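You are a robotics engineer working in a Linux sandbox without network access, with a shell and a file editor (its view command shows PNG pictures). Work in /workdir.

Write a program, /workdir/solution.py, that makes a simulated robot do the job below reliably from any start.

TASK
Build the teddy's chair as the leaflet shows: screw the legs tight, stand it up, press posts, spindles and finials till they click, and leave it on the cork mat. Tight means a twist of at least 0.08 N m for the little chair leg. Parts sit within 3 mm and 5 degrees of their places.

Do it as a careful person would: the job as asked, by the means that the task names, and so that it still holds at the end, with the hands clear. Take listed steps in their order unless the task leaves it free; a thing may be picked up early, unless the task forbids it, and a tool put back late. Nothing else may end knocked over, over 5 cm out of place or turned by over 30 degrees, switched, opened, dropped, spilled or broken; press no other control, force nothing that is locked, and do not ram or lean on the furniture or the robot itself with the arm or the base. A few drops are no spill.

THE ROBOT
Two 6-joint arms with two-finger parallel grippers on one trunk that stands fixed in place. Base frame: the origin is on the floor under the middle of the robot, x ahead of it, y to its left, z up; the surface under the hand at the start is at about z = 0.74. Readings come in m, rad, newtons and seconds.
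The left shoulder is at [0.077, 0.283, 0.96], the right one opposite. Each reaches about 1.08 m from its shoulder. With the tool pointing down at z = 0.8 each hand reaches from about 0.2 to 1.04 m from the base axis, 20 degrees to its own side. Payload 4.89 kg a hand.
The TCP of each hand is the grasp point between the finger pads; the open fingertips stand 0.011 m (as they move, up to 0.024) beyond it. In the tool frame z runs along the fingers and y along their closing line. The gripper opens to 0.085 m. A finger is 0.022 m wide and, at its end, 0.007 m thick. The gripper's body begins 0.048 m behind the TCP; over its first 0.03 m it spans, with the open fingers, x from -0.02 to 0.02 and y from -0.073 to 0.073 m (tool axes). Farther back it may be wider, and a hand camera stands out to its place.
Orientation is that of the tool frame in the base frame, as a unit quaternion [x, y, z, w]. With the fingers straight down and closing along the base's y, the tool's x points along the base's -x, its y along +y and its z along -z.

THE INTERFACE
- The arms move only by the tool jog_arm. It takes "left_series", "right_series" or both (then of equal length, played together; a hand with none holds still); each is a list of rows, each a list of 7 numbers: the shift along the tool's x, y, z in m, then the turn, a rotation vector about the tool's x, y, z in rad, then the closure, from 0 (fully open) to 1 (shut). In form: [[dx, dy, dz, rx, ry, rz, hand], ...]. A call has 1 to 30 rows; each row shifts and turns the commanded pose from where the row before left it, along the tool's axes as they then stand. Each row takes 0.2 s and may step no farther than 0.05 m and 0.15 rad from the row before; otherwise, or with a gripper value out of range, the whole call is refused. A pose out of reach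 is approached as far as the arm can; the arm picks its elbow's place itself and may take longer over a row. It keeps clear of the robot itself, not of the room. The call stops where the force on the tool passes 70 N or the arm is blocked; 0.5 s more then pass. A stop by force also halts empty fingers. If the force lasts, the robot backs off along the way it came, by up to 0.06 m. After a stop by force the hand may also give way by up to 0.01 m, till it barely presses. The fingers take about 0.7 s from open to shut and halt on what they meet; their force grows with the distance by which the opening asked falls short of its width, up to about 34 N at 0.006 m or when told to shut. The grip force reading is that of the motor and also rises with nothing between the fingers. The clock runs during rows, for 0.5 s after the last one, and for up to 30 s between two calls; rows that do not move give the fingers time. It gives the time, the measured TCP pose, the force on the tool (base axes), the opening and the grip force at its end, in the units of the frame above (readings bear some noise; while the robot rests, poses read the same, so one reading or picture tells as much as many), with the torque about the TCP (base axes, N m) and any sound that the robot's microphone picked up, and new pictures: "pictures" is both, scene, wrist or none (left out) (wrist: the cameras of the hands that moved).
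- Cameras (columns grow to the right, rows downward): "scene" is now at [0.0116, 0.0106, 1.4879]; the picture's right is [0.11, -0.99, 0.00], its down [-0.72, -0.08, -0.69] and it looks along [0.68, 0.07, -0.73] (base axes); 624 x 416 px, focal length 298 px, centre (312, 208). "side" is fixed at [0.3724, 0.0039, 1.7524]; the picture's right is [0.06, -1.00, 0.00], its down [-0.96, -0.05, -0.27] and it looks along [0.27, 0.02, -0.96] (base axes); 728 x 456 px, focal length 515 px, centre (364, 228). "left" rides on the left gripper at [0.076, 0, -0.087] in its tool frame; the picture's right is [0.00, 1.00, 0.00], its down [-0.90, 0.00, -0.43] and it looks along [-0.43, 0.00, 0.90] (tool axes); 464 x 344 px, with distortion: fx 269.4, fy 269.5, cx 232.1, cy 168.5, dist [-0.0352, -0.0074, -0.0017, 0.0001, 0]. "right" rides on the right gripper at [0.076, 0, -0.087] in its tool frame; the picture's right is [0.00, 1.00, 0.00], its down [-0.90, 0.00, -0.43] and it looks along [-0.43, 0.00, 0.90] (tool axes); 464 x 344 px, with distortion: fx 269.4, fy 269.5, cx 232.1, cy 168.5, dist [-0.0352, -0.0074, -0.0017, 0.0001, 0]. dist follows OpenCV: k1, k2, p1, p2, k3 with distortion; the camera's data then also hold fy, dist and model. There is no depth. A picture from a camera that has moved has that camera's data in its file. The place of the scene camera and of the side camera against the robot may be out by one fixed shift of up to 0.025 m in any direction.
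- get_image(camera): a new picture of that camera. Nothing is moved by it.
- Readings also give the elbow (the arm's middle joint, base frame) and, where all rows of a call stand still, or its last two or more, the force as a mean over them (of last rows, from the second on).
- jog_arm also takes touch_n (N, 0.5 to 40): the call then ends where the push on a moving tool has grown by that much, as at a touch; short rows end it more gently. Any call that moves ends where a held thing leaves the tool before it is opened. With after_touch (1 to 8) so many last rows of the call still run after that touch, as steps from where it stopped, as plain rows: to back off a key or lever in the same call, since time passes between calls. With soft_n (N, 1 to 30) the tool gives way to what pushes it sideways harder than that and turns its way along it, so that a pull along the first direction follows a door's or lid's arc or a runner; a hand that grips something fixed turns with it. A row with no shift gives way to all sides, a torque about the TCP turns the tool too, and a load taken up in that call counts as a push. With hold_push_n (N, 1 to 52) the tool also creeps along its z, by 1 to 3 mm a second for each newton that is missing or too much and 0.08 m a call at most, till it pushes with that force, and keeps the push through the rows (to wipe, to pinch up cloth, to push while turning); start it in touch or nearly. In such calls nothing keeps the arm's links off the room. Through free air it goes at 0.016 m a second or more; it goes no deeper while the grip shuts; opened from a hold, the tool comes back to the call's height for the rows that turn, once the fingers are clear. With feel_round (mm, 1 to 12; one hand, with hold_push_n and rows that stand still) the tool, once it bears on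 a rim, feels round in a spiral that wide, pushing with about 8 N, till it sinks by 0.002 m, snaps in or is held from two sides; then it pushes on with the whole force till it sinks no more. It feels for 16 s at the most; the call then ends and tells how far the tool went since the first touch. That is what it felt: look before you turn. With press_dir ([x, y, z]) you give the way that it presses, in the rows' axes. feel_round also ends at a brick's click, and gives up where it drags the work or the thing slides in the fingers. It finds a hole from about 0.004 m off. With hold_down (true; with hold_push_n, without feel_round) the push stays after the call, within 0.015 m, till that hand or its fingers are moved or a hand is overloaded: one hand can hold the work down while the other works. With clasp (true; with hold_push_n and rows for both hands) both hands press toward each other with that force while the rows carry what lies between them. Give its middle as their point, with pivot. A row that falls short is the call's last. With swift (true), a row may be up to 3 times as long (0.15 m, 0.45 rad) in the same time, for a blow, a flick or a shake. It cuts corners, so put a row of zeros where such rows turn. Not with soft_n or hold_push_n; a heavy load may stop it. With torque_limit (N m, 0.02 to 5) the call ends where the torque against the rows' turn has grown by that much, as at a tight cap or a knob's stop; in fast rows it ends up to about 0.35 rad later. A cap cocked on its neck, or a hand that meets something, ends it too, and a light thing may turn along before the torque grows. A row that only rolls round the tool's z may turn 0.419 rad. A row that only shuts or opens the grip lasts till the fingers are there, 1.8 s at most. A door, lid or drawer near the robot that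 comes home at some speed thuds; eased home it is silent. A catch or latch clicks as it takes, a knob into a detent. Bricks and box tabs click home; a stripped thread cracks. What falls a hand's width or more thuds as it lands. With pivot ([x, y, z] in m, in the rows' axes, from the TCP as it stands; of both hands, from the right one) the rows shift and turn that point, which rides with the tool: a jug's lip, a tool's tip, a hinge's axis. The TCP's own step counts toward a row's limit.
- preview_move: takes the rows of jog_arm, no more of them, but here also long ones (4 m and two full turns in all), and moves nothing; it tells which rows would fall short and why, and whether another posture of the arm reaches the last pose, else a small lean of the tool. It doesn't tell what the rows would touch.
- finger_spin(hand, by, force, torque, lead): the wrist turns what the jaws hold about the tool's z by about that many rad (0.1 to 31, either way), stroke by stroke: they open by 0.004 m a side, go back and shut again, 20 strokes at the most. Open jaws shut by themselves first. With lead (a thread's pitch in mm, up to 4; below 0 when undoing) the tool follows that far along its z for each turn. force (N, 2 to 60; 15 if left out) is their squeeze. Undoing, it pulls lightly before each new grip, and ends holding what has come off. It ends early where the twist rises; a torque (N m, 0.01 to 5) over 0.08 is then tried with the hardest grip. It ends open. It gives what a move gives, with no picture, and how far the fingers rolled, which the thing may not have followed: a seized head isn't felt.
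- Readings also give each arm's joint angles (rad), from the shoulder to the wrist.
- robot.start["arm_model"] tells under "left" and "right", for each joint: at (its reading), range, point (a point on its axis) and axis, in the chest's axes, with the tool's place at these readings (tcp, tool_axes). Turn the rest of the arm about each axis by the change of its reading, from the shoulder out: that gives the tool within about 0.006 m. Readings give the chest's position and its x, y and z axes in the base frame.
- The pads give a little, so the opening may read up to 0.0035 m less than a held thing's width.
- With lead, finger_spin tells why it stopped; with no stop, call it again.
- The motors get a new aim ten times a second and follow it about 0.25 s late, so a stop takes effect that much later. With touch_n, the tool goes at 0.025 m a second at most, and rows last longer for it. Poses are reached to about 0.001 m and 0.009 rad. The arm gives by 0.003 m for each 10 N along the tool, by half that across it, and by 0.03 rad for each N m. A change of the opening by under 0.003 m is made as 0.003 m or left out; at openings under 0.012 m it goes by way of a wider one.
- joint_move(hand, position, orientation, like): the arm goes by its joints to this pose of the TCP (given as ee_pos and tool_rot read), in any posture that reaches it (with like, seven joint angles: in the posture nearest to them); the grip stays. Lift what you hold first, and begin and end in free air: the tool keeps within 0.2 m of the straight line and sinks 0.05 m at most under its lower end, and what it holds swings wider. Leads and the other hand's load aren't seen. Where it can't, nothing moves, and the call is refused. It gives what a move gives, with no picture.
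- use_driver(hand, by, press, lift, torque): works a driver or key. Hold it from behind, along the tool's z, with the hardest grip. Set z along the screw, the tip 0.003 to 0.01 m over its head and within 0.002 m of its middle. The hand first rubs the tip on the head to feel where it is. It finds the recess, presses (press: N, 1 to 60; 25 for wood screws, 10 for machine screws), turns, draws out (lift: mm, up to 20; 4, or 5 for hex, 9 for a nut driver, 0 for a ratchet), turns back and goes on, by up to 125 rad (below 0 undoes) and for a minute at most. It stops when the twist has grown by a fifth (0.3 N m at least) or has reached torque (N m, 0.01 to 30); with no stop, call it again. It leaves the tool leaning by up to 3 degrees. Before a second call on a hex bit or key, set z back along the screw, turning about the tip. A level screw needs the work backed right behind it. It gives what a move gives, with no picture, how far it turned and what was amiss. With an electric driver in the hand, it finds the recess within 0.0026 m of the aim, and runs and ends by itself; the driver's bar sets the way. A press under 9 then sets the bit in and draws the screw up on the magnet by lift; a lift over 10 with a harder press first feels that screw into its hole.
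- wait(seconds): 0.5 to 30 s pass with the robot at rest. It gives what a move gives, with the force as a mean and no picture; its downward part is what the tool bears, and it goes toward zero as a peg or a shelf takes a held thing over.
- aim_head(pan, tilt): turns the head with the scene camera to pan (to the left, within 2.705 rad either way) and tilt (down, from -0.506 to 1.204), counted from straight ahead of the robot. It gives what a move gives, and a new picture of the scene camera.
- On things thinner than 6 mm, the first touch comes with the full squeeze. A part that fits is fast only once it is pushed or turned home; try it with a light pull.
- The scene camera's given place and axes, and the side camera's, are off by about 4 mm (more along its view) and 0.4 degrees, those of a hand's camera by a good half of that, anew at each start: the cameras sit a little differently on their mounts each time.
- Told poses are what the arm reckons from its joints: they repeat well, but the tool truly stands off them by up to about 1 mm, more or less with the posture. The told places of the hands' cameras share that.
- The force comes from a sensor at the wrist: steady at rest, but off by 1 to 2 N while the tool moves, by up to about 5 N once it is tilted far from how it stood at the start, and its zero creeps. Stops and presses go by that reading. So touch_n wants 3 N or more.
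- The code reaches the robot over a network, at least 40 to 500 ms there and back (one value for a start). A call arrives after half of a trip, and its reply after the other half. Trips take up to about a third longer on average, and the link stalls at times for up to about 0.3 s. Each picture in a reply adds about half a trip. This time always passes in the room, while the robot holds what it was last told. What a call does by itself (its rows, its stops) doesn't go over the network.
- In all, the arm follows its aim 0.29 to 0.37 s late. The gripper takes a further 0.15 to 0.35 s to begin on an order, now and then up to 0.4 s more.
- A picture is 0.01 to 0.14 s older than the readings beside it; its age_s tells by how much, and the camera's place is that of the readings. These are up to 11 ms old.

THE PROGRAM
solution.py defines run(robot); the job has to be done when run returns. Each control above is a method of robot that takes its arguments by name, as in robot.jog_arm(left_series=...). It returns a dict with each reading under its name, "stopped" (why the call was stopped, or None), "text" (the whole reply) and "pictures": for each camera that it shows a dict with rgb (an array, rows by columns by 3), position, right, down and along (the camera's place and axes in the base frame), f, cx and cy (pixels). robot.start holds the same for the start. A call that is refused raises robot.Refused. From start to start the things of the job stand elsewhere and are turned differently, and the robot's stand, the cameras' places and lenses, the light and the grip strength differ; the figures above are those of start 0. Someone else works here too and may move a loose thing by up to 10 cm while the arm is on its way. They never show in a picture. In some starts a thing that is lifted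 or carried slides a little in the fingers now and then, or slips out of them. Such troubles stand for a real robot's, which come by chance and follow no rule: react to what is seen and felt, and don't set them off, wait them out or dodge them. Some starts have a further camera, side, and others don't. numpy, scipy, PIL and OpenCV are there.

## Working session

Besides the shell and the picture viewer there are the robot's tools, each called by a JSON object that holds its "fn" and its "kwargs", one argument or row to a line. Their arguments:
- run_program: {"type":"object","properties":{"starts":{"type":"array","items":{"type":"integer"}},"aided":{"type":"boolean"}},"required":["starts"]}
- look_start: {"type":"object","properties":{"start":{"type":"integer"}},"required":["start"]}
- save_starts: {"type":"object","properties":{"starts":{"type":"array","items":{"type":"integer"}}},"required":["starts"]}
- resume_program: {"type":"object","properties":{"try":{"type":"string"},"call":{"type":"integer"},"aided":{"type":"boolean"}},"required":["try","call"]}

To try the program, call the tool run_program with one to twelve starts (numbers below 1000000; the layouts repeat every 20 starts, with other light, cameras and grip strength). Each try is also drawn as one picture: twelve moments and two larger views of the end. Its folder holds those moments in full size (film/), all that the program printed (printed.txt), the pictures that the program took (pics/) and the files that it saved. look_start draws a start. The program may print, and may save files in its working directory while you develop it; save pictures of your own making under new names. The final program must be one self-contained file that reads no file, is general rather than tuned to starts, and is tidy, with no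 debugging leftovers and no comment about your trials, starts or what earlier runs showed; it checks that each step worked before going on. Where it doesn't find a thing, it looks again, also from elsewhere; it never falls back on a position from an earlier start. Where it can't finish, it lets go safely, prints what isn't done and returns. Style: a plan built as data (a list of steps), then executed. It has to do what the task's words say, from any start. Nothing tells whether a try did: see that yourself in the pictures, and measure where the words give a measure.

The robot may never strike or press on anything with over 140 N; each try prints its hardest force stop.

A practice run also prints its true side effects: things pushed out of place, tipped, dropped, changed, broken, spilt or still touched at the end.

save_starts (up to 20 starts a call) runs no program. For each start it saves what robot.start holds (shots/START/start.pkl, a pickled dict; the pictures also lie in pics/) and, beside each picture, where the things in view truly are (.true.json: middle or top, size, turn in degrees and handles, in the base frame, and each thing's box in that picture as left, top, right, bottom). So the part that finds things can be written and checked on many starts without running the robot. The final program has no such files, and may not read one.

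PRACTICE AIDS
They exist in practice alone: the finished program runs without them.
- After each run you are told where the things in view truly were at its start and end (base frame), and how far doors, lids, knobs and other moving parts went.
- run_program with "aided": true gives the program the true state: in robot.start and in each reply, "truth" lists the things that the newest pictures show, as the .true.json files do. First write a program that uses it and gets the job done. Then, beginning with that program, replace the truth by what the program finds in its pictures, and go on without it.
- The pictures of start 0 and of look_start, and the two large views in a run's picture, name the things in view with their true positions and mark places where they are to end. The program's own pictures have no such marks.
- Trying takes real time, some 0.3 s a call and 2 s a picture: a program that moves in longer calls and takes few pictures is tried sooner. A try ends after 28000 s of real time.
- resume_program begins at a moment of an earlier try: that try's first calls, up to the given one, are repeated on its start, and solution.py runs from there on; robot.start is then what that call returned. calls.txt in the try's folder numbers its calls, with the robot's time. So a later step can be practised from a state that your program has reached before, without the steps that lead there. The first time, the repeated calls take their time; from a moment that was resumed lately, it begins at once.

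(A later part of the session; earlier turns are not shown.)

```bash
cd /workdir && cat dev/p1_vision.py
```

```text
"""Builds the teddy's chair with two arms, guided by the hand cameras and the wrist sensors."""

import itertools
from collections import namedtuple
from functools import cached_property

import cv2
import numpy as np
from scipy.ndimage import gaussian_filter1d, map_coordinates
from scipy.optimize import least_squares
from scipy.spatial.transform import Rotation

MM = 0.001
UP = np.array([0.0, 0.0, 1.0])


class Trouble(Exception):
    """A step did not work."""


# ---------------------------------------------------------------- geometry

def turn(axis, degrees):
    return Rotation.from_euler(axis, degrees, degrees=True).as_matrix()


def unit(vectors):
    return vectors / np.linalg.norm(vectors, axis=-1, keepdims=True)


def mm(*values):
    return np.array(values, float) * MM


def wrap(degrees, period=360.0):
    return (degrees + period / 2) % period - period / 2


class Frame:
    """A place and a set of axes; calling it takes local points to the outer frame."""

    def __init__(self, origin=(0.0, 0.0, 0.0), axes=np.eye(3)):
        self.origin = np.array(origin, float)
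        self.axes = np.array(axes, float)

    @classmethod
    def level(cls, origin, yaw=0.0):
        return cls(origin, turn("z", yaw))

    def __call__(self, points):
        return np.asarray(points, float) @ self.axes.T + self.origin

    def __matmul__(self, other):
        return Frame(self(other.origin), self.axes @ other.axes)

    def __repr__(self):
        return f"{np.round(self.origin / MM, 1)} mm, yaw {self.yaw:.2f}, tilt {self.tilt:.2f}"

    def local(self, points):
        return (np.asarray(points, float) - self.origin) @ self.axes

    def inverse(self):
        return Frame(-self.origin @ self.axes, self.axes.T)

    def shifted(self, shift):
        return Frame(self.origin + shift, self.axes)

    def raised(self, height):
        return self.shifted(UP * height)

    def at_height(self, z):
        return self.raised(z - self.origin[2])

    def angle_to(self, other):
        return np.degrees(Rotation.from_matrix(self.axes.T @ other.axes).magnitude())

    def distance_to(self, other):
        return np.linalg.norm(self.origin - other.origin)

    @property
    def yaw(self):
        return np.degrees(np.arctan2(-self.axes[0, 1], self.axes[1, 1]))

    @property
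    def tilt(self):
        return np.degrees(np.arccos(np.clip(self.axes[2, 2], -1, 1)))


def pointing_down(yaw=0.0, pitch=0.0):
    """Tool axes with the camera looking toward yaw and the fingers swung that way by pitch."""
    return turn("z", yaw) @ turn("y", 180 - pitch)


# ---------------------------------------------------------------- pictures

CAMERA_PLACE = mm(76, 0, -87)
CAMERA_AXES = np.array([[0, 1, 0], [-0.90254, 0, -0.43061], [-0.43061, 0, 0.90254]]).T
RED = np.array([1.0, 0.0, 0.0])
WARM = np.array([1.0, 0.0, -1.0])


class View:
    """A picture with its camera. A hand camera's view also knows the tool and its opening."""

    def __init__(self, picture, tool=None, mount=None, opening=None):
        self.rgb = np.asarray(picture["rgb"], np.float32)
        self.focal = np.array([picture["f"], picture.get("fy", picture["f"])])
        self.centre = np.array([picture["cx"], picture["cy"]])
        self.lens = np.array(picture.get("dist", np.zeros(5)), float)
        axes = np.array([picture[key] for key in ("right", "down", "along")], float).T
        self.camera = Frame(picture["position"], Rotation.from_matrix(axes).as_matrix())
        self.tool, self.opening = None, opening
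        if tool is not None:
            self.tool = Frame(tool.origin, self.camera.axes @ CAMERA_AXES.T)
            self.camera = self.tool @ mount

    def project(self, points, camera=None):
        local = (camera or self.camera).local(points)
        depth = np.maximum(local[..., 2], 1e-6)
        x, y = np.clip(local[..., 0] / depth, -2, 2), np.clip(local[..., 1] / depth, -2, 2)
        k1, k2, p1, p2, k3 = self.lens
        square = x * x + y * y
        gain = 1 + np.minimum(square, 2) * (k1 + np.minimum(square, 2) * (k2 + k3))
        bent = np.stack([x * gain + 2 * p1 * x * y + p2 * (square + 2 * x * x),
                         y * gain + p1 * (square + 2 * y * y) + 2 * p2 * x * y], axis=-1)
        return self.centre + self.focal * bent

    def colours(self, points):
        pixels = self.project(points)
        where = [pixels[..., 1], pixels[..., 0]]
        return np.stack([map_coordinates(self.rgb[..., c], where, order=1, mode="nearest")
                         for c in range(3)], axis=-1)

    def shows(self, points, margin=2):
        """Whether the points lie in the picture and are not behind the fingers."""
        pixels = self.project(points)
        size = np.array(self.rgb.shape[1::-1]) - 1
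        seen = np.all((pixels >= margin) & (pixels <= size - margin), axis=-1)
        if self.tool is None:
            return seen
        eye = self.tool.local(self.camera.origin)
        ray = self.tool.local(points) - eye
        for face in mm(13, 0, -13):
            share = (face - eye[0]) / np.minimum(ray[..., 0], -1e-6)
            side = np.abs(eye[1] + share * ray[..., 1]) - self.opening / 2
            back = 27 * MM - (eye[2] + share * ray[..., 2])
            seen &= ~((share < 1) & (back > 0) & (side > -2 * MM) & (side < 12 * MM + 0.7 * back))
        return seen

    def rays(self, pixels):
        matrix = np.array([[self.focal[0], 0, self.centre[0]], [0, self.focal[1], self.centre[1]], [0, 0, 1]])
        flat = cv2.undistortPoints(np.array(pixels, float).reshape(-1, 1, 2), matrix, self.lens)[:, 0]
        return unit(np.c_[flat, np.ones(len(flat))] @ self.camera.axes.T).reshape(*np.shape(pixels)[:-1], 3)

    @cached_property
    def clear(self):
        """For each pixel, whether it shows the room and not the fingers."""
        rows, columns = np.indices(self.rgb.shape[:2])
        return self.shows(self.camera.origin + 0.3 * self.rays(np.stack([columns, rows], axis=-1)))

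    @cached_property
    def edges(self):
        """For each pixel a complex number: up to 1 at a clear edge, at twice its normal's angle."""
        logs = cv2.GaussianBlur(np.log(self.rgb + 16), (0, 0), 0.8)
        slope = np.gradient(logs, axis=1) + 1j * np.gradient(logs, axis=0)
        field = np.sum(slope ** 2, axis=-1) / (np.sum(np.abs(slope) ** 2, axis=-1) + 0.03 ** 2) * self.clear
        return cv2.GaussianBlur(field.real, (0, 0), 0.7) + 1j * cv2.GaussianBlur(field.imag, (0, 0), 0.7)

    def pixel_size(self, points):
        return np.linalg.norm(points - self.camera.origin, axis=-1) / self.focal[0]


class Map:
    """A view redrawn from straight above, true to scale in the plane of its centre."""

    def __init__(self, view, centre, half, cell):
        self.cell = cell
        counts = np.round(np.broadcast_to(half, 2) / cell).astype(int)
        x, y = np.mgrid[-counts[0]:counts[0] + 1, -counts[1]:counts[1] + 1] * cell
        self.points = centre + np.stack([x, y, np.zeros_like(x)], axis=-1)
        self.rgb = view.colours(self.points)
        self.seen = view.shows(self.points)

    def blurred(self, image, width):
        return cv2.GaussianBlur(np.asarray(image, np.float32), (0, 0), width / self.cell)


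def tints(rgb):
    """Blue and green against red, on a log scale: shade hardly changes them."""
    logs = np.log(rgb + 6.0)
    return logs[..., 2] - logs[..., 0], logs[..., 1] - logs[..., 0]


def match_rectangle(chart, mask, size):
    """The level frame of the rectangle that best covers the mask, and the share it fills."""
    image = np.where(chart.seen, np.where(mask, 1.0, -1.0), 0.0).astype(np.float32)
    reach = int((np.hypot(*size) / 2 + 20 * MM) / chart.cell)
    x, y = np.mgrid[-reach:reach + 1, -reach:reach + 1] * chart.cell
    best = (-np.inf, None)
    for yaw in np.arange(-90, 90, 3.0):
        cos, sin = np.cos(np.radians(yaw)), np.sin(np.radians(yaw))
        outside = np.maximum(np.abs(x * cos + y * sin) - size[0] / 2,
                             np.abs(y * cos - x * sin) - size[1] / 2)
        inner, rim = outside < 0, (outside >= 0) & (outside < 15 * MM)
        kernel = (inner / inner.sum() - 0.5 * rim / rim.sum()).astype(np.float32)
        score = cv2.filter2D(image, -1, kernel, borderType=cv2.BORDER_CONSTANT)
        peak = np.unravel_index(np.argmax(score), score.shape)
        if score[peak] > best[0]:
            best = (score[peak], Frame.level(chart.points[peak], yaw))
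    return best[1], (best[0] + 0.5) / 2


def dark_spots(chart, radius, contrast=0.35, most=30):
    """Middles of round spots that are darker than all of the wood about them."""
    light = np.log(chart.blurred(chart.rgb[..., 0], radius / 3) + 8)
    reach = (radius + 3 * MM) / chart.cell
    angles = np.linspace(0, 2 * np.pi, 12, endpoint=False)
    shifts = np.round(reach * np.c_[np.cos(angles), np.sin(angles)]).astype(int)
    ring = np.min([np.roll(light, shift, (0, 1)) for shift in shifts], axis=0)
    depth = np.where(chart.seen, ring - light, 0).astype(np.float32)
    span = 2 * int(reach) + 1
    peaks = (depth == cv2.dilate(depth, np.ones((span, span)))) & (depth > contrast)
    return chart.points[peaks][np.argsort(-depth[peaks])[:most]]


def match_pattern(spots, pattern, near_yaw, tolerance=2.5 * MM):
    """The level frame that lays most pattern points on spots, and how many those are."""
    best = (0, -np.inf, None)
    for (a, b), (p, q) in itertools.product(itertools.combinations(pattern, 2),
                                            itertools.permutations(spots, 2)):
        if abs(np.linalg.norm(b - a) - np.linalg.norm(q - p)) > tolerance:
            continue
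        yaw = np.degrees(np.arctan2(*(q - p)[1::-1]) - np.arctan2(*(b - a)[1::-1]))
        frame = Frame.level((p + q) / 2 - turn("z", yaw) @ (a + b) / 2, yaw)
        gaps = np.linalg.norm(frame(pattern)[:, None] - spots, axis=-1).min(axis=1)
        hits = gaps < tolerance
        merit = -gaps[hits].sum() / tolerance - abs(wrap(yaw - near_yaw)) / 20
        if (hits.sum(), merit) > best[:2]:
            best = (hits.sum(), merit, frame)
    return best[2], best[0]


# An outline is a list of Edges. The key is the colour mix that drops on the outer side;
# without a key any change of colour counts.
Edges = namedtuple("Edges", "points tangents outward key")
Fit = namedtuple("Fit", "frame share spread shares")
SHIFT = (0, 1)
LEVEL = (0, 1, 5)


def circle(centre, radius, key, count=20):
    angles = np.linspace(0, 2 * np.pi, count, endpoint=False)
    outward = np.c_[np.cos(angles), np.sin(angles), np.zeros(count)]
    return Edges(centre + radius * outward, np.cross(UP, outward), outward, key)


def slab(corners, top, bottom, eye, key, spacing=4 * MM):
    """Outline of an upright prism seen from eye. Corners are x, y, radius, anticlockwise."""
    corners = np.array(corners)
    middles = corners[:, :2] - np.sign(corners[:, :2] - corners[:, :2].mean(0)) * corners[:, 2:]
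    points, outward = [], []
    for k, (middle, radius) in enumerate(zip(middles, corners[:, 2])):
        after, after_radius = middles[(k + 1) % 4], corners[(k + 1) % 4, 2]
        start = np.arctan2(*np.sign(corners[k, 1::-1] - corners[:, 1::-1].mean(0))) - np.pi / 4
        for angle in np.arange(start, start + np.pi / 2, spacing / radius):
            outward.append([np.cos(angle), np.sin(angle)])
            points.append(middle + radius * np.array(outward[-1]))
        normal = np.array([-np.sin(start), np.cos(start)])
        first, last = middle + radius * normal, after + after_radius * normal
        for share in np.arange(0, 1, spacing / np.linalg.norm(last - first)):
            outward.append(normal)
            points.append(first + share * (last - first))
    outward = np.c_[outward, np.zeros(len(points))]
    points = np.c_[points, np.full(len(points), top)]
    points[np.sum((eye - points) * outward, axis=1) > 0, 2] = bottom
    return Edges(points, np.cross(UP, outward), outward, key)


def lathe(profile):
    """Outline of a turned part. The profile lists height and radius from the bottom up."""
    path = np.array([[profile[0][0], 0], *profile, [profile[-1][0], 0]])
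    along = np.r_[0, np.cumsum(np.linalg.norm(np.diff(path, axis=0), axis=1))]
    fine = np.arange(0, along[-1], 0.02 * MM)
    z, r = (gaussian_filter1d(np.interp(fine, along, column), 20) for column in path.T)
    lean = np.arctan2(-np.gradient(r), np.gradient(z))
    effort = fine / (3 * MM) + np.r_[0, np.cumsum(np.abs(np.diff(lean)))] / 0.06
    picks = np.searchsorted(effort, np.arange(1, effort[-1] - 1))
    z, r, lean = z[picks], r[picks], lean[picks]
    heights, radii = np.transpose(profile)

    def outline(eye):
        cosine = (r + np.tan(lean) * (z - eye[2])) / np.hypot(*eye[:2])
        k = np.tile(np.flatnonzero(np.abs(cosine) < 1), 2)
        angle = np.arctan2(eye[1], eye[0]) + np.arccos(cosine[k]) * np.repeat([1, -1], len(k) // 2)
        radial = np.c_[np.cos(angle), np.sin(angle), np.zeros(len(k))]
        points = r[k, None] * radial + z[k, None] * UP
        outward = np.cos(lean[k, None]) * radial + np.sin(lean[k, None]) * UP
        rays = unit(points - eye)
        line = (points + 0.4 * MM * outward)[:, None] + mm(*range(-90, 91, 2))[:, None] * rays[:, None]
        hidden = np.hypot(line[..., 0], line[..., 1]) < np.interp(line[..., 2], heights, radii, 0, 0)
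        keep = np.flatnonzero(~hidden.any(axis=1))
        keep = keep[np.unique(np.round(points[keep] / (2 * MM)), axis=0, return_index=True)[1]]
        return [Edges(points[keep], np.cross(outward, rays)[keep], outward[keep], None)]
    return outline


def placed(outline, frame):
    """The outline of a thing that stands at frame."""
    def moved(eye):
        return [Edges(frame(e.points), e.tangents @ frame.axes.T, e.outward @ frame.axes.T, e.key)
                for e in outline(frame.local(eye))]
    return moved


def grid(*spans, step):
    """All shifts up to the given spans along x, y and z."""
    lines = [np.arange(-int(span / step), int(span / step) + 1) * step for span in spans]
    return np.stack(np.meshgrid(*lines), axis=-1).reshape(-1, 3)


def rate_outline(views, outline, frame, shifts):
    """For each shift of the frame, how well the outline runs along edges of the views: 0 to 1."""
    total = 0.0
    for view in views:
        edges = outline(frame.local(view.camera.origin))
        points = frame(np.concatenate([e.points for e in edges]))
        tangents = np.concatenate([e.tangents for e in edges]) @ frame.axes.T
        run = (view.project(points + MM * tangents) - view.project(points)) @ [1, 1j]
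        pixels = np.rint(view.project(points + shifts[:, None])).astype(int)
        columns, rows = np.moveaxis(np.clip(pixels, 0, np.array(view.rgb.shape[1::-1]) - 1), -1, 0)
        total += np.mean(-(view.edges[rows, columns] * np.exp(-2j * np.angle(run))).real, axis=1)
    return total / len(views)


def search_outline(views, outline, frames, shifts):
    """The best of the frames with the best of the shifts, and its rating."""
    ratings = np.array([rate_outline(views, outline, frame, shifts) for frame in frames])
    k, n = np.unravel_index(np.argmax(ratings), ratings.shape)
    return frames[k].shifted(shifts[n]), ratings[k, n]


def find_level(views, outline, guess, span, turning):
    """Fits a thing that stands level within span and turning (degrees) of the guess."""
    frames = [guess @ Frame.level((0, 0, 0), yaw) for yaw in np.arange(-(turning // 2), turning // 2 + 1) * 2]
    frame, _ = search_outline(views, outline, frames, grid(span, span, 0, step=max(1.5 * MM, span / 40)))
    return fit_outline(views, outline, frame, LEVEL if turning else SHIFT, reaches=(3, 2, 1.2))


def measure_edges(view, frame, edges, reach):
    """For each edge point: its place, the way across it, and the offset and strength found."""
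    points = frame(edges.points)
    across = unit(np.cross(points - view.camera.origin, edges.tangents @ frame.axes.T))
    across *= np.sign(np.sum(across * (edges.outward @ frame.axes.T), axis=1))[:, None]
    pixel = view.pixel_size(points)
    count = int(np.ceil(3 * reach / view.pixel_size(frame.origin))) + 2
    step = (reach / (count - 2))
    line = points[:, None] + np.arange(-count - 4, count + 5)[:, None] * step * across[:, None]
    slope = -gaussian_filter1d(view.colours(line), 1.5, axis=1, order=1)[:, 4:-4]
    slope = np.linalg.norm(slope, axis=-1) if edges.key is None else slope @ edges.key
    peak = 1 + np.argmax(slope[:, 1:-1], axis=1)
    low, mid, high = (slope[np.arange(len(peak)), peak + k] for k in (-1, 0, 1))
    bend = np.minimum(low - 2 * mid + high, -1e-6)
    offset = (peak - count + np.clip((low - high) / (2 * bend), -1, 1)) * step
    strength = np.where((mid >= low) & (mid >= high), mid * pixel / step, 0)
    seen = view.shows(line[:, count + 4 + np.array([-4, 0, 4])]).all(axis=1)
    return points, across, offset, strength, pixel, seen


def fit_outline(views, outline, frame, free=LEVEL, reaches=(4, 2, 1.2), faint=3.0):
    """Moves frame along and about the free axes (0-2, 3-5) until outline lies on edges."""
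    free = list(free)
    for reach in mm(*reaches):
        found = [(k, measure_edges(view, frame, edges, reach)) for view in views
                 for k, edges in enumerate(outline(frame.local(view.camera.origin)))]
        group = np.concatenate([np.full(len(m[0]), k) for k, m in found])
        points, across, offset, strength, pixel, seen = (
            np.concatenate(column) for column in zip(*(m for _, m in found)))
        usable = seen & (strength > faint)
        motion = np.c_[across, np.cross(points - frame.origin, across)]
        motion = np.c_[motion[:, :3] @ frame.axes, motion[:, 3:] @ frame.axes][:, free]
        swell = np.eye(group.max() + 1)[group]
        design, wanted = np.c_[motion, swell] / pixel[:, None], offset / pixel
        prior = np.diag([1 / (10 * MM) if axis < 3 else 1 / 0.1 for axis in free]
                        + [1 / (0.15 * MM)] * swell.shape[1])
        change = np.zeros(design.shape[1])
        for width in np.geomspace(max(reach / np.median(pixel), 0.6), 0.4, 8):
            weight = usable / (1 + ((wanted - design @ change) / width) ** 2) ** 2
            normal = design.T @ (design * weight[:, None]) + prior ** 2
            change = np.linalg.solve(normal, design.T @ (weight * wanted))
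        twist = np.zeros(6)
        twist[free] = change[:len(free)]
        frame = frame @ Frame(twist[:3], Rotation.from_rotvec(twist[3:]).as_matrix())
    good = usable & (np.abs(wanted - design @ change) < 0.8)
    shares = (good @ swell) / np.maximum(seen @ swell, 0.5 * swell.sum(axis=0))
    spread = np.sqrt(np.diag(np.linalg.inv(normal)))[:len(free)]
    return Fit(frame, good.sum() / max(seen.sum(), 1), spread, shares)
```

```bash
cd /workdir && cat dev/p2_arm.py dev/p3_parts.py
```

```text
# ---------------------------------------------------------------- arms

FULL_OPENING = 85 * MM
ARM_LENGTH = 0.817
WRIST_ASIDE, WRIST_BEHIND, WRIST_ABOVE = 0.127, 0.1, 0.242


class Body:
    """The robot, with the newest readings kept at hand."""

    def __init__(self, robot):
        self.robot = robot
        self.readings = robot.start

    def do(self, control, **arguments):
        try:
            reply = getattr(self.robot, control)(**arguments)
        except self.robot.Refused as refusal:
            raise Trouble(f"{control} was refused: {refusal}") from refusal
        if "time_s" in reply:
            self.readings = reply
        return reply


class Arm:
    def __init__(self, body, side):
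        self.body, self.side = body, side
        self.sign = 1 if side == "left" else -1
        self.closure = float(np.clip(1 - self.opening / FULL_OPENING, 0, 1))
        self.mount = Frame(CAMERA_PLACE, CAMERA_AXES)
        self.base = np.array([0.06, self.sign * 0.42, 0.96])

    def reading(self, name):
        return np.array(self.body.readings[f"{self.side}_{name}"], float)

    @property
    def tool(self):
        return Frame(self.reading("ee_pos"), Rotation.from_quat(self.reading("tool_rot")).as_matrix())

    @property
    def opening(self):
        return float(self.reading("gripper_width"))

    @property
    def force(self):
        return self.reading("force")

    @property
    def roll(self):
        """How far the last joint stands from its middle, as a turn about the tool's z."""
        return -self.sign * self.reading("joint angles")[6]

    def bearing(self, point):
        """The tool's yaw over this point with the last joint in its middle."""
        x, y = (point - self.base)[:2]
        return np.degrees(np.arctan2(y, x) + self.sign * np.arcsin(WRIST_ASIDE / np.hypot(x, y)))

    def spare_reach(self, points):
        """How much farther the arm could stretch with the tool pointing down at these points."""
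        way = np.asarray(points) - self.base
        out = np.sqrt(way[..., 0] ** 2 + way[..., 1] ** 2 - WRIST_ASIDE ** 2)
        return ARM_LENGTH - np.hypot(out - WRIST_BEHIND, way[..., 2] + WRIST_ABOVE)

    def within_reach(self, frame, spare=10 * MM):
        """The frame, drawn toward the arm's base as far as needed."""
        inward = unit((self.base - frame.origin) * [1, 1, 0])
        while self.spare_reach(frame.origin) < spare:
            frame = frame.shifted(inward * 2 * MM)
        return frame

    def row(self, shift=(0, 0, 0), spin=(0, 0, 0)):
        return [*map(float, shift), *map(float, spin), self.closure]

    def rows(self, start, end, pace=0.045, swing=0.14):
        shift = end.origin - start.origin
        spin = Rotation.from_matrix(start.axes.T @ end.axes).as_rotvec()
        count = int(max(1, np.ceil(np.linalg.norm(shift) / pace), np.ceil(np.linalg.norm(spin) / swing)))
        step = Rotation.from_rotvec(spin / count).as_matrix()
        rows, axes = [], start.axes
        for _ in range(count):
            rows.append(self.row(shift @ axes / count, spin / count))
            axes = axes @ step
        return rows

    def play(self, rows, **options):
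        for first in range(0, len(rows), 30):
            reply = self.body.do("jog_arm", **{f"{self.side}_series": rows[first:first + 30]}, **options)
            if reply["stopped"]:
                break
        return reply

    def move(self, *targets, pace=0.045, swing=0.14):
        """Through free air by way of the targets; the last must be reached."""
        rows, start = [], self.tool
        for target in targets:
            rows += self.rows(start, target, pace, swing)
            start = target
        for _ in range(3):
            reply = self.play(rows)
            if reply["stopped"]:
                raise Trouble(f"the {self.side} arm was stopped: {reply['stopped']}")
            if self.tool.distance_to(start) > 4 * MM or self.tool.angle_to(start) > 1.5:
                self.play([self.row()] * 3)
            if self.tool.distance_to(start) < 4 * MM and self.tool.angle_to(start) < 1.5:
                return
            rows = self.rows(self.tool, start, pace, swing)
        raise Trouble(f"the {self.side} arm does not reach {start.origin.round(3)}")

    def settle(self, target, point=(0, 0, 0), tolerance=0.45 * MM, angle=0.45):
        """Creeps on until the given point of the tool stands over its target."""
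        for _ in range(6):
            tool = self.tool
            miss = target(point) - tool(point)
            lean = Rotation.from_matrix(tool.axes.T @ target.axes).as_rotvec()
            trace("settle", miss / MM, np.degrees(lean))
            if np.hypot(*miss[:2]) < tolerance and abs(miss[2]) < MM and np.degrees(np.abs(lean).max()) < angle:
                return
            lean[np.degrees(np.abs(lean)) < angle] = 0
            axes = tool.axes @ Rotation.from_rotvec(0.6 * lean).as_matrix()
            self.play(self.rows(tool, Frame(tool(point) + 0.6 * miss - axes @ point, axes)))

    def slide(self, shift, pace, **options):
        """A straight shift of the commanded pose, in base axes."""
        tool = self.tool
        return self.play(self.rows(tool, tool.shifted(shift), pace), **options)

    def rolling(self, angle, rise=0.0):
        count = int(np.ceil(abs(angle) / 0.41))
        return [self.row(spin=(0, 0, angle / count))] * count

    def aim_opening(self, opening):
        """Sets the opening that the next rows ask for."""
        self.closure = float(np.clip(1 - opening / FULL_OPENING, 0, 1))

    def grip(self, opening):
        self.aim_opening(opening)
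        self.play([self.row()])
        return self.opening

    def swing_to(self, target, like):
        """By the joints to target, in the posture nearest to the given angles."""
        reply = self.body.do("joint_move", hand=self.side, position=target.origin.tolist(), like=like,
                             orientation=Rotation.from_matrix(target.axes).as_quat().tolist())
        if reply["stopped"]:
            raise Trouble(f"the {self.side} arm was stopped: {reply['stopped']}")

    def look(self):
        reply = self.play([self.row()], pictures="wrist")
        return View(reply["pictures"][self.side], self.tool, self.mount, self.opening)


# ---------------------------------------------------------------- the kit

TABLE = 0.74
MAT_TOP = TABLE + 4 * MM
TRAY_TOP = TABLE + 20 * MM
MAT_SIZE = mm(206, 246)
TRAY_SIZE = mm(250, 190)

# The chair's frame: on the seat's upper face, x toward the back, y to the side.
SEAT_THICKNESS = 18 * MM
LEG_LENGTH = 125 * MM
SEAT_CORNERS = mm([80, 85, 22], [-80, 85, 36], [-80, -85, 36], [80, -85, 22])
LEG_HOLES = mm([42, -48, 0], [-42, -48, 0], [42, 48, 0], [-42, 48, 0])
TRAY_CORNERS = mm([125, 95, 8], [-125, 95, 8], [-125, -95, 8], [125, -95, 8])
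LEG_SLOTS = mm([85, -10, 0], [20, -10, 0], [85, 55, 0], [20, 55, 0])


def tray_outline(eye):
    edges = slab(TRAY_CORNERS, 0.0, TABLE - TRAY_TOP, eye, -WARM, spacing=5 * MM)
    return [edges]


def seat_outline(holes, radius):
    def outline(eye):
        rim = slab(SEAT_CORNERS, 0.0, -SEAT_THICKNESS, eye, None, spacing=8 * MM)
        rim = Edges(*(column[rim.points[:, 2] == 0] for column in rim[:3]), None)
        return [rim] + [circle(hole, radius, -RED) for hole in holes]
    return outline


POST_FOOT = [(-12, 4), (-9, 5), (0, 5), (0, 8.3), (4, 8.3), (10, 7), (24, 8.6), (45, 6.2), (53, 8.3), (59, 8.3)]
LEG_PROFILE = mm((-9, 3), (0, 3), (0, 9.3), (4, 9.3), (11, 8.2), (15, 10.2), (17, 10.2), (22, 8.6), (42, 10.6),
                 (55, 9.7), (76, 7.8), (80, 10.2), (83, 8.5), (86, 9.3), (95, 8.8), (124, 6.4), (125, 5.6))
BACK_POST_PROFILE = mm(*POST_FOOT, (59, 6), (124, 6), (124, 4), (134, 4), (138, 3))
ARM_POST_PROFILE = mm(*POST_FOOT, (59, 4), (65, 4), (69, 3))
SPINDLE_PROFILE = mm((-10, 2.4), (-7, 3), (0, 3), (0, 5), (10, 5.5), (38, 6.1), (80, 5), (124, 4.5), (124, 3),
                     (129, 3), (133, 2.2))
FINIAL_PROFILE = mm((0, 7.6), (3.5, 7.6), (5.5, 6), (8, 7.6), (13, 9.2), (17, 8.4), (21, 5.6), (23.3, 2))

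POST_HOLES = mm([58, 66, 0], [58, -66, 0], [-35, 66, 0], [-35, -66, 0])
SPINDLE_HOLES = mm([58, 32, 0], [58, 0, 0], [58, -32, 0])


def top_outline(eye):
    return seat_outline([], 0)(eye) + [circle(h, 5.5 * MM, RED * -1) for h in POST_HOLES] + [circle(h, 3.5 * MM, -RED) for h in SPINDLE_HOLES]


def board(corners, thickness, holes=(), spacing=4 * MM):
    """Outline of a board whose upper face lies at z = 0; holes are middle and radius."""
    def outline(eye):
        upper = slab(corners, 0.0, 0.0, eye, None, spacing)
        lower = slab(corners, 0.0, -thickness, eye, None, spacing)
        near = lower.points[:, 2] < 0
        return [upper, Edges(*(column[near] for column in lower[:3]), None),
                *(circle(middle, radius, -RED) for middle, radius in holes)]
    return outline


ARMREST = placed(board(mm([64.5, 11, 10], [-64.5, 13.6, 12], [-64.5, -13.6, 12], [64.5, -11, 10]), 10 * MM,
                [(mm(51.5, 0, 0), 6.5 * MM), (mm(-41.5, 0, 0), 4.5 * MM)]), Frame(mm(0, 0, 10)))
RAIL = placed(board(mm([84, 9, 6], [-84, 9, 6], [-84, -9, 6], [84, -9, 6]), 26 * MM), Frame(mm(0, 0, 26)))
```

```bash
cd /workdir && cat dev/p4_job.py dev/devtools.py dev/e9.py dev/e6.py
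```

```text
# ---------------------------------------------------------------- the job

TRAVEL = 1.06


class Job:
    def __init__(self, robot):
        self.body = Body(robot)
        self.left, self.right = Arm(self.body, "left"), Arm(self.body, "right")
        self.trays, self.mat, self.seat = {}, None, None

    def travel(self, arm, target, height=TRAVEL):
        """Up, across and down to target, turning the wrist the way that its joint allows."""
        tool = arm.tool
        start, end = (f if f.origin[2] > height - MM else arm.within_reach(f.at_height(height))
                      for f in (tool, target))
        yaws = [arm.bearing(f.origin) + wrap(f.yaw - arm.bearing(f.origin)) for f in (start, end)]
        middle = Frame((start.origin + end.origin) / 2, pointing_down(np.mean(yaws)))
        stops = [start, *([middle] if abs(yaws[1] - yaws[0]) > 150 else []), end]
        arm.move(*[b for a, b in zip([tool] + stops, stops)
                   if min(a.distance_to(b), b.distance_to(target)) > MM], target)

    def park(self, arm):
        self.travel(arm, Frame([0.5, arm.sign * 0.5, TRAVEL], pointing_down()))

    def survey(self):
        picture = self.body.robot.start["pictures"]["scene"]
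        chart = Map(View(picture), np.array([0.7, 0, TABLE + 10 * MM]), np.array([0.3, 0.75]), 4 * MM)
        middle = chart.seen & (np.abs(chart.points[..., 0] - 0.72) < 0.2) & (np.abs(chart.points[..., 1]) < 0.55)
        blue, green = (tint - np.median(tint[middle]) for tint in tints(chart.rgb))
        self.mat, share = match_rectangle(chart, (green < -0.14) & (blue < -0.15), MAT_SIZE)
        self.mat = self.mat.at_height(MAT_TOP)
        for arm in (self.left, self.right):
            side = arm.sign * (chart.points[..., 1] - self.mat.origin[1]) > 0
            tray, share = match_rectangle(chart, (blue > 0.35) & (green < blue) & side, TRAY_SIZE)
            self.trays[arm.side] = tray.at_height(TRAY_TOP)
        self.seat = self.mat.raised(SEAT_THICKNESS)

    def spot_seat(self, view, holes=LEG_HOLES):
        chart = Map(view, self.seat.origin, 0.2, 0.8 * MM)
        frame, hits = match_pattern(dark_spots(chart, 3 * MM), holes, self.seat.yaw)
        log("spot", frame, hits)
        return frame

    def calibrate(self, arm):
        """Finds how the hand camera truly sits, from views of the seat's holes all round."""
        self.park(self.left if arm is self.right else self.right)
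        arm.aim_opening(FULL_OPENING)
        self.travel(arm, arm.within_reach(Frame(self.seat.origin + mm(0, 0, 240), pointing_down(arm.bearing(self.seat.origin)))))
        self.seat = self.spot_seat(arm.look())
        views = []
        for yaw, height in ((-70, 190), (-120, 95), (0, 95), (120, 95), (70, 190)):
            target = Frame(self.seat.origin + mm(0, 0, height), pointing_down(arm.bearing(self.seat.origin) + yaw))
            self.travel(arm, target, height=0)
            views.append(arm.look())
        sights = []
        for view in views:
            seat = fit_outline([view], seat_outline(LEG_HOLES, 3 * MM), self.seat, reaches=(6, 3, 1.5)).frame
            for hole in LEG_HOLES:
                fit = fit_outline([view], lambda eye: [circle(hole, 3 * MM, -RED)], seat, SHIFT, (2.5, 1.5))
                if fit.shares[0] > 0.8:
                    sights.append((view, hole, view.project(fit.frame(hole))))

        def unpack(values):
            mount = Frame(CAMERA_PLACE + values[:3], CAMERA_AXES @ Rotation.from_rotvec(values[3:6]).as_matrix())
            return mount, self.seat @ Frame.level([*values[6:8], 0], np.degrees(values[8]))

        def misses(values):
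            mount, seat = unpack(values)
            errors = [view.project(seat(hole), view.tool @ mount) - pixel for view, hole, pixel in sights]
            return np.r_[np.ravel(errors), values[:3] * 0.2 / (2 * MM), values[3:6] * 0.2 / 0.005]

        result = least_squares(misses, np.zeros(9), loss="soft_l1", f_scale=0.3, x_scale=MM)
        arm.mount, self.seat = unpack(result.x)
        log("calib", arm.side, len(sights), result.x[:3] / MM, np.degrees(result.x[3:6]), np.median(np.abs(result.fun)), self.seat)

    def find_tray(self, arm):
        tray = self.trays[arm.side]
        self.travel(arm, Frame(tray(mm(0, 0, 240)), pointing_down(tray.yaw, -15)))
        view = arm.look()
        chart = Map(view, tray.origin, 0.25, 2.5 * MM)
        blue, green = tints(chart.rgb)
        warm = np.percentile(blue[chart.seen], 35)
        tray, share = match_rectangle(chart, (blue > warm + 0.35) & (green - blue < 0.4), TRAY_SIZE)
        fit = fit_outline([view], tray_outline, tray, reaches=(10, 5, 2.5, 1.5))
        log("tray", arm.side, tray, round(share, 2), fit)
        self.trays[arm.side] = fit.frame

    def screw_leg(self, index):
        arm = self.left
        tray = self.trays["left"]
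        slot = LEG_SLOTS[index]
        hold = 85 * MM
        arm.aim_opening(36 * MM)
        self.travel(arm, Frame(tray(slot + mm(0, 0, 170)), pointing_down(tray.yaw)), height=0.98)
        view = arm.look()
        fit = fit_outline([view], tray_outline, tray)
        log("tray", fit.share, (fit.frame(slot) - tray(slot)) / MM)
        tray = fit.frame
        fit = fit_outline([view], lathe(LEG_PROFILE[2:]), tray @ Frame(slot), (0, 1))
        log("part", fit.share, (fit.frame.origin - tray(slot)) / MM)
        grasp = Frame(tray(slot + UP * hold), pointing_down(tray.yaw))
        arm.move(grasp, pace=0.03)
        arm.settle(grasp)
        log("grip", arm.grip(0))
        held = arm.tool.inverse() @ Frame(tray(slot))
        held.origin[1] = 0
        log("held", held.origin / MM)
        arm.look()
        arm.slide(UP * 20 * MM, 5 * MM)
        hole = LEG_HOLES[index]
        axes = pointing_down(self.seat.yaw)
        self.travel(arm, Frame(self.seat(hole) + UP * (hold + 40 * MM), axes), height=1.01)
        fit = fit_outline([arm.look()], seat_outline(LEG_HOLES[index:], 3 * MM), self.seat)
        log("seat", fit.share, fit.shares, (fit.frame(hole) - self.seat(hole)) / MM, arm.opening)
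        self.seat = fit.frame
        home = Frame(self.seat(hole) - axes @ held.origin, axes)
        arm.move(home.raised(30 * MM))
        arm.settle(home.raised(30 * MM), held.origin + mm(0, 0, 9))
        arm.look()
        arm.slide(-UP * 33 * MM, 2 * MM, touch_n=5)
        log("depth", (arm.tool.origin - home.origin) / MM)
        turned = 0
        for stroke in range(7):
            start = arm.roll
            reply = arm.play(arm.rolling(2.8 - start), hold_push_n=9, torque_limit=0.16)
            turned += arm.roll - start
            log("turned", round(turned, 2), (arm.tool.origin - home.origin) / MM, arm.force, arm.reading("ft_torque"), reply["stopped"])
            if reply["stopped"]:
                break
            arm.grip(30 * MM)
            arm.play(arm.rolling(-2.8 - arm.roll))
            arm.settle(Frame(home.origin + UP * max(0, 4 * MM * (1 - turned / 25.1)), pointing_down(arm.tool.yaw)), tolerance=0.6 * MM, angle=0.6)
            arm.grip(0)
        arm.grip(36 * MM)
        arm.slide(UP * 70 * MM, 25 * MM)
        truth()

    def standing_place(self):
        """Where on the mat the chair is best reached by both arms, its back toward the robot."""
        shifts = np.stack(np.meshgrid(*[np.arange(-60, 61, 5) * MM] * 2, [0.0]), axis=-1).reshape(-1, 3)
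        work = [(self.right, mm([58, 67, 175], [58, -67, 175], [-35, 67, 115], [-35, -67, 115])),
                (self.left, mm([58, 67, 200], [58, -67, 200], [5, 67, 175], [5, -67, 175]))]
        best = (-np.inf, None)
        for yaw in range(140, 200, 5):
            chair = Frame.level(self.mat.origin + UP * (LEG_LENGTH + SEAT_THICKNESS), yaw)
            feet = self.mat.local(chair(LEG_HOLES) + shifts[:, None])[..., :2]
            border = (MAT_SIZE / 2 - np.abs(feet)).min(axis=(1, 2))
            spare = np.min([arm.spare_reach(chair(points) + shifts[:, None]).min(axis=1)
                            for arm, points in work], axis=0)
            merit = np.minimum(spare + 10 * MM, border) + 0.1 * spare - abs(yaw - 165) * 0.05 * MM
            if merit.max() > best[0]:
                k = np.argmax(merit)
                best = (merit[k], chair.shifted(shifts[k]), spare[k], border[k])
        log("place", best)
        return best[1]

    def stand_up(self):
        left, right = self.left, self.right
        chair = self.standing_place()
        heading = chair.yaw - 180
        level = pointing_down(heading, 90) @ turn("z", 90)
        self.park(left)
        left.swing_to(Frame([0.55, 0.35, TRAVEL], pointing_down(-20, 90) @ turn("z", 90)), [0.0, 0.0, 0.0, 2.0, 0.4, -1.57, 1.57])
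        log("joints", left.reading("joint angles"))
        hole = LEG_HOLES[3]
        hanging = chair.at_height(0.88)
        swing = hanging.yaw - self.seat.yaw
        options = []
        for side in (90, -90):
            for change in (swing, swing - 360):
                yaw = self.seat.yaw + np.degrees(np.arctan2(hole[1], hole[0])) + side
                roll = wrap(yaw - right.bearing(self.seat(hole)))
                options.append((max(abs(roll), abs(roll + change)), yaw, change))
        _, yaw, change = min(options)
        log("options", options)
        grasp = Frame(self.seat(hole + UP * 85 * MM), pointing_down(yaw))
        right.aim_opening(45 * MM)
        self.travel(right, grasp.raised(80 * MM), 1.0)
        right.move(grasp)
        right.settle(grasp, tolerance=0.6 * MM)
        log("grip", right.grip(0), right.force)
        hold = self.seat.inverse() @ right.tool
        right.slide(UP * 30 * MM, 5 * MM)
        log("lifted", right.force, right.reading("ft_torque")); truth()
        start = self.seat.at_height(hanging.origin[2])
        way = [Frame.level(start.origin + share * (hanging.origin - start.origin), start.yaw + share * change) @ hold for share in np.linspace(0, 1, 7)]
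        right.move(*way, pace=0.025)
        log("turned", right.force, right.reading("ft_torque")); truth()
        edge = Frame(hanging(mm(45, 0, -9)), level)
        back = edge.shifted(-level[:, 2] * 0.1)
        left.aim_opening(60 * MM)
        left.move(back.at_height(TRAVEL), back)
        log("joints", left.reading("joint angles"))
        left.look()
        left.move(edge, pace=0.02)
        log("grip", left.grip(0), left.force, right.force)
        left.look(); truth()
        right.grip(45 * MM)
        right.slide(UP * 80 * MM, 30 * MM)
        self.park(right)
        log("alone", left.force, left.reading("ft_torque")); truth()
        left.move(edge.at_height(0.93), pace=0.02)
        for k in range(2):
            left.play([left.row(spin=(0, 0, np.pi / 20))] * 10)
            log("rolled", left.force, left.reading("ft_torque"), left.reading("joint angles")); truth()
        home = Frame(chair(mm(45, 0, -9)), level @ turn("z", 180))
        left.move(home.raised(10 * MM), pace=0.02)
        left.settle(home.raised(10 * MM), tolerance=MM)
        left.slide(-UP * 20 * MM, 2 * MM, touch_n=4)
        log("down", (left.tool.origin - home.origin) / MM, left.force); truth()
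        self.seat = chair; checkpoint('held')
        left.grip(45 * MM)
        left.slide(-level[:, 2] * 0.1, 0.02)
        left.look()
        self.seat = chair; truth()
        left.move(left.tool.at_height(TRAVEL), Frame([0.55, 0.35, TRAVEL], pointing_down(-20, 90) @ turn("z", -90)))
        left.swing_to(Frame([0.5, 0.5, TRAVEL], pointing_down()), [0.0, 0.0, 0.0, 1.8, 1.8, 1.57, 0.0])
        log("joints", left.reading("joint angles"))


import pickle, time
np.set_printoptions(precision=2, suppress=True, linewidth=250)
DEV = {"job": None, "calls": 0, "views": 0}
def log(*a):
    j = DEV["job"]
    print(f"#{DEV['calls']} t={j.body.readings['time_s']}", *a)
def trace(*a):
    print(f"#{DEV['calls']}", *a, file=open("trace.txt", "a"))
def truth(names=None):
    j = DEV["job"]
    if "truth" not in j.body.robot.start: return
    r = j.body.do("get_image", camera="side" if "side" in DEV.get("cams", ["side"]) else "scene")
    c = j.seat.origin
    print("    TRUE", [(t["name"].split()[-1], [int(round(v*1000)) for v in t.get("centre", t.get("top"))], t["yaw"], t.get("tilt")) for t in r["truth"] if np.hypot(*(np.array(t.get("centre", t.get("top")))-c)[:2]) < 0.15])
_do = Body.do
def _counted(self, control, **kw):
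    DEV["calls"] += 1
    r = _do(self, control, **kw)
    for l in r["text"].split("\n"):
        if any(w in l.lower() for w in ("sound", "click", "thud", "crack", "heard", "slid", "left the")): log("TEXT", l[:200])
    return r
Body.do = _counted
_look = Arm.look
def _saved(self, *a, **k):
    v = _look(self, *a, **k)
    pickle.dump({"side": self.side, "picture": self.body.readings["pictures"][self.side], "tool": (self.tool.origin, self.tool.axes), "mount": (self.mount.origin, self.mount.axes), "opening": self.opening}, open(f"v{DEV['calls']:04d}.pkl", "wb"))
    return v
Arm.look = _saved
def _plain(x):
    if isinstance(x, Frame): return ("F", x.origin.tolist(), x.axes.tolist())
    if isinstance(x, np.ndarray): return ("A", x.tolist())
    if isinstance(x, Arm): return ("ARM", {k: _plain(v) for k, v in vars(x).items() if k not in ("body",)})
    if isinstance(x, dict): return {k: _plain(v) for k, v in x.items()}
    if isinstance(x, list): return [_plain(v) for v in x]
    if isinstance(x, (np.floating, np.integer, np.bool_)): return x.item()
    return x
def _back(x):
    if isinstance(x, tuple) and x and x[0] == "F": return Frame(x[1], x[2])
    if isinstance(x, tuple) and x and x[0] == "A": return np.array(x[1])
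    if isinstance(x, dict): return {k: _back(v) for k, v in x.items()}
    if isinstance(x, list): return [_back(v) for v in x]
    return x
def checkpoint(tag):
    j = DEV["job"]
    state = {k: _plain(v) for k, v in vars(j).items() if k != "body"}
    open(f"state_{DEV['calls']:04d}.txt", "w").write(repr((DEV["calls"], tag, state)))
    log("CHECKPOINT", tag)
def restore(job):
    DEV["job"] = job
    if STATE is None: return None
    DEV["calls"], tag, state = STATE
    for k, v in state.items():
        if isinstance(v, tuple) and v and v[0] == "ARM":
            for a, b in v[1].items(): setattr(getattr(job, k), a, _back(b))
        else: setattr(job, k, _back(v))
    return tag
def steps(arm):
    for name,shift,spin in (("x",mm(.25,0,0),(0,0,0)),("y",mm(0,.25,0),(0,0,0)),("roll",(0,0,0),(0,0,.002))):
        j0=arm.reading("joint angles"); t0=arm.tool; c=0
        for sg in [1]*7+[-1]*7:
            arm.play([arm.row(np.array(shift)*sg,np.array(spin)*sg)]); c+=sg
            trace(name,c,t0.local(arm.tool.origin)/MM,((arm.reading("joint angles")-j0)*1000).round())
def fetch(job,arm,slot,hold,profile,yaw=0):
    tray=job.trays[arm.side]
    arm.aim_opening(34*MM)
    job.travel(arm, Frame(tray(slot+mm(0,0,175)), pointing_down(tray.yaw+yaw)), 1.06)
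    view=arm.look()
    fit=fit_outline([view], lathe(profile[np.argmax(profile[:,0]>=0):]), tray@Frame(slot), (0,1))
    log("part", fit.share, (fit.frame.origin-tray(slot))/MM)
    grasp=Frame(tray(slot+UP*hold), pointing_down(tray.yaw+yaw))
    arm.move(grasp,pace=0.03); arm.settle(grasp)
    log("grip",arm.grip(0))
    held=arm.tool.inverse()@Frame(tray(slot)); held.origin[1]=0
    arm.look()
    arm.slide(UP*24*MM,6*MM)
    return held.origin
def post(job,slot,hold,profile,hole,tenon,yaw=180,gyaw=0):
    arm=job.right
    held=fetch(job,arm,slot,hold,profile,gyaw)
    axes=pointing_down(job.seat.yaw+yaw)
    job.travel(arm, Frame(job.seat(hole)+UP*(hold+tenon+35*MM),axes), 1.03+hold+tenon)
    fit=fit_outline([arm.look()],top_outline,job.seat)
    log("seat",fit.share,fit.shares,(fit.frame(hole)-job.seat(hole))/MM,arm.opening)
    job.seat=fit.frame
    home=Frame(job.seat(hole)-axes@held,axes)
    arm.move(home.raised(tenon+6*MM)); arm.settle(home.raised(tenon+6*MM),held+mm(0,0,0)+[0,0,tenon])
    arm.look()
    def rep(tag,r): log(tag,(arm.tool.origin-home.origin)/MM,arm.force-f0,arm.reading("ft_torque"),r["stopped"])
    f0=arm.force
    rep("touch",arm.slide(-UP*(tenon+9*MM),1.5*MM,touch_n=4))
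    for n in (4,8,12,16,20,24,28):
        r=arm.play([arm.row()]*6,hold_push_n=n); rep(f"push{n}",r)
        if "click" in r["text"]: break
    arm.look(); truth()
    arm.grip(30*MM); arm.look()
    top=profile[-1,0]
    arm.move(Frame(job.seat(hole)+UP*(top+42*MM),axes))
    arm.look(); truth()
    if "click" not in r["text"]:
        arm.grip(0); f0=arm.force
        home=Frame(job.seat(hole)+UP*top,axes)
        rep("toptouch",arm.slide(-UP*30*MM,2*MM,touch_n=4))
        for n in (10,15,20,25,30,35,40,46,52):
            r=arm.play([arm.row()]*6,hold_push_n=n); rep(f"top{n}",r)
            if "click" in r["text"]: break
        truth()
        arm.slide(UP*20*MM,5*MM)
    arm.look()
def run(robot):
    job=Job(robot); restore(job)
    job.seat=Frame.level(mm(666.7,68,886.6),162.83)
    job.park(job.left)
    steps(job.left)
    post(job,mm(90,60,0),97*MM,BACK_POST_PROFILE,POST_HOLES[1],12*MM); checkpoint("p1")
    post(job,mm(90,-60,0),97*MM,BACK_POST_PROFILE,POST_HOLES[0],12*MM); checkpoint("p2")
    post(job,mm(-25,60,0),42*MM,ARM_POST_PROFILE,POST_HOLES[3],12*MM,yaw=90); checkpoint("p3")
    post(job,mm(-25,-60,0),42*MM,ARM_POST_PROFILE,POST_HOLES[2],12*MM,yaw=-90); checkpoint("p4")
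def run(robot):
    job=Job(robot); restore(job)
    job.survey(); log(job.trays,job.mat)
    job.calibrate(job.right); job.find_tray(job.right)
    job.calibrate(job.left); job.find_tray(job.left); checkpoint('calibrated')
    for i in range(4):
        job.screw_leg(i); checkpoint(f'leg{i}')
    job.stand_up(); checkpoint('up')
```

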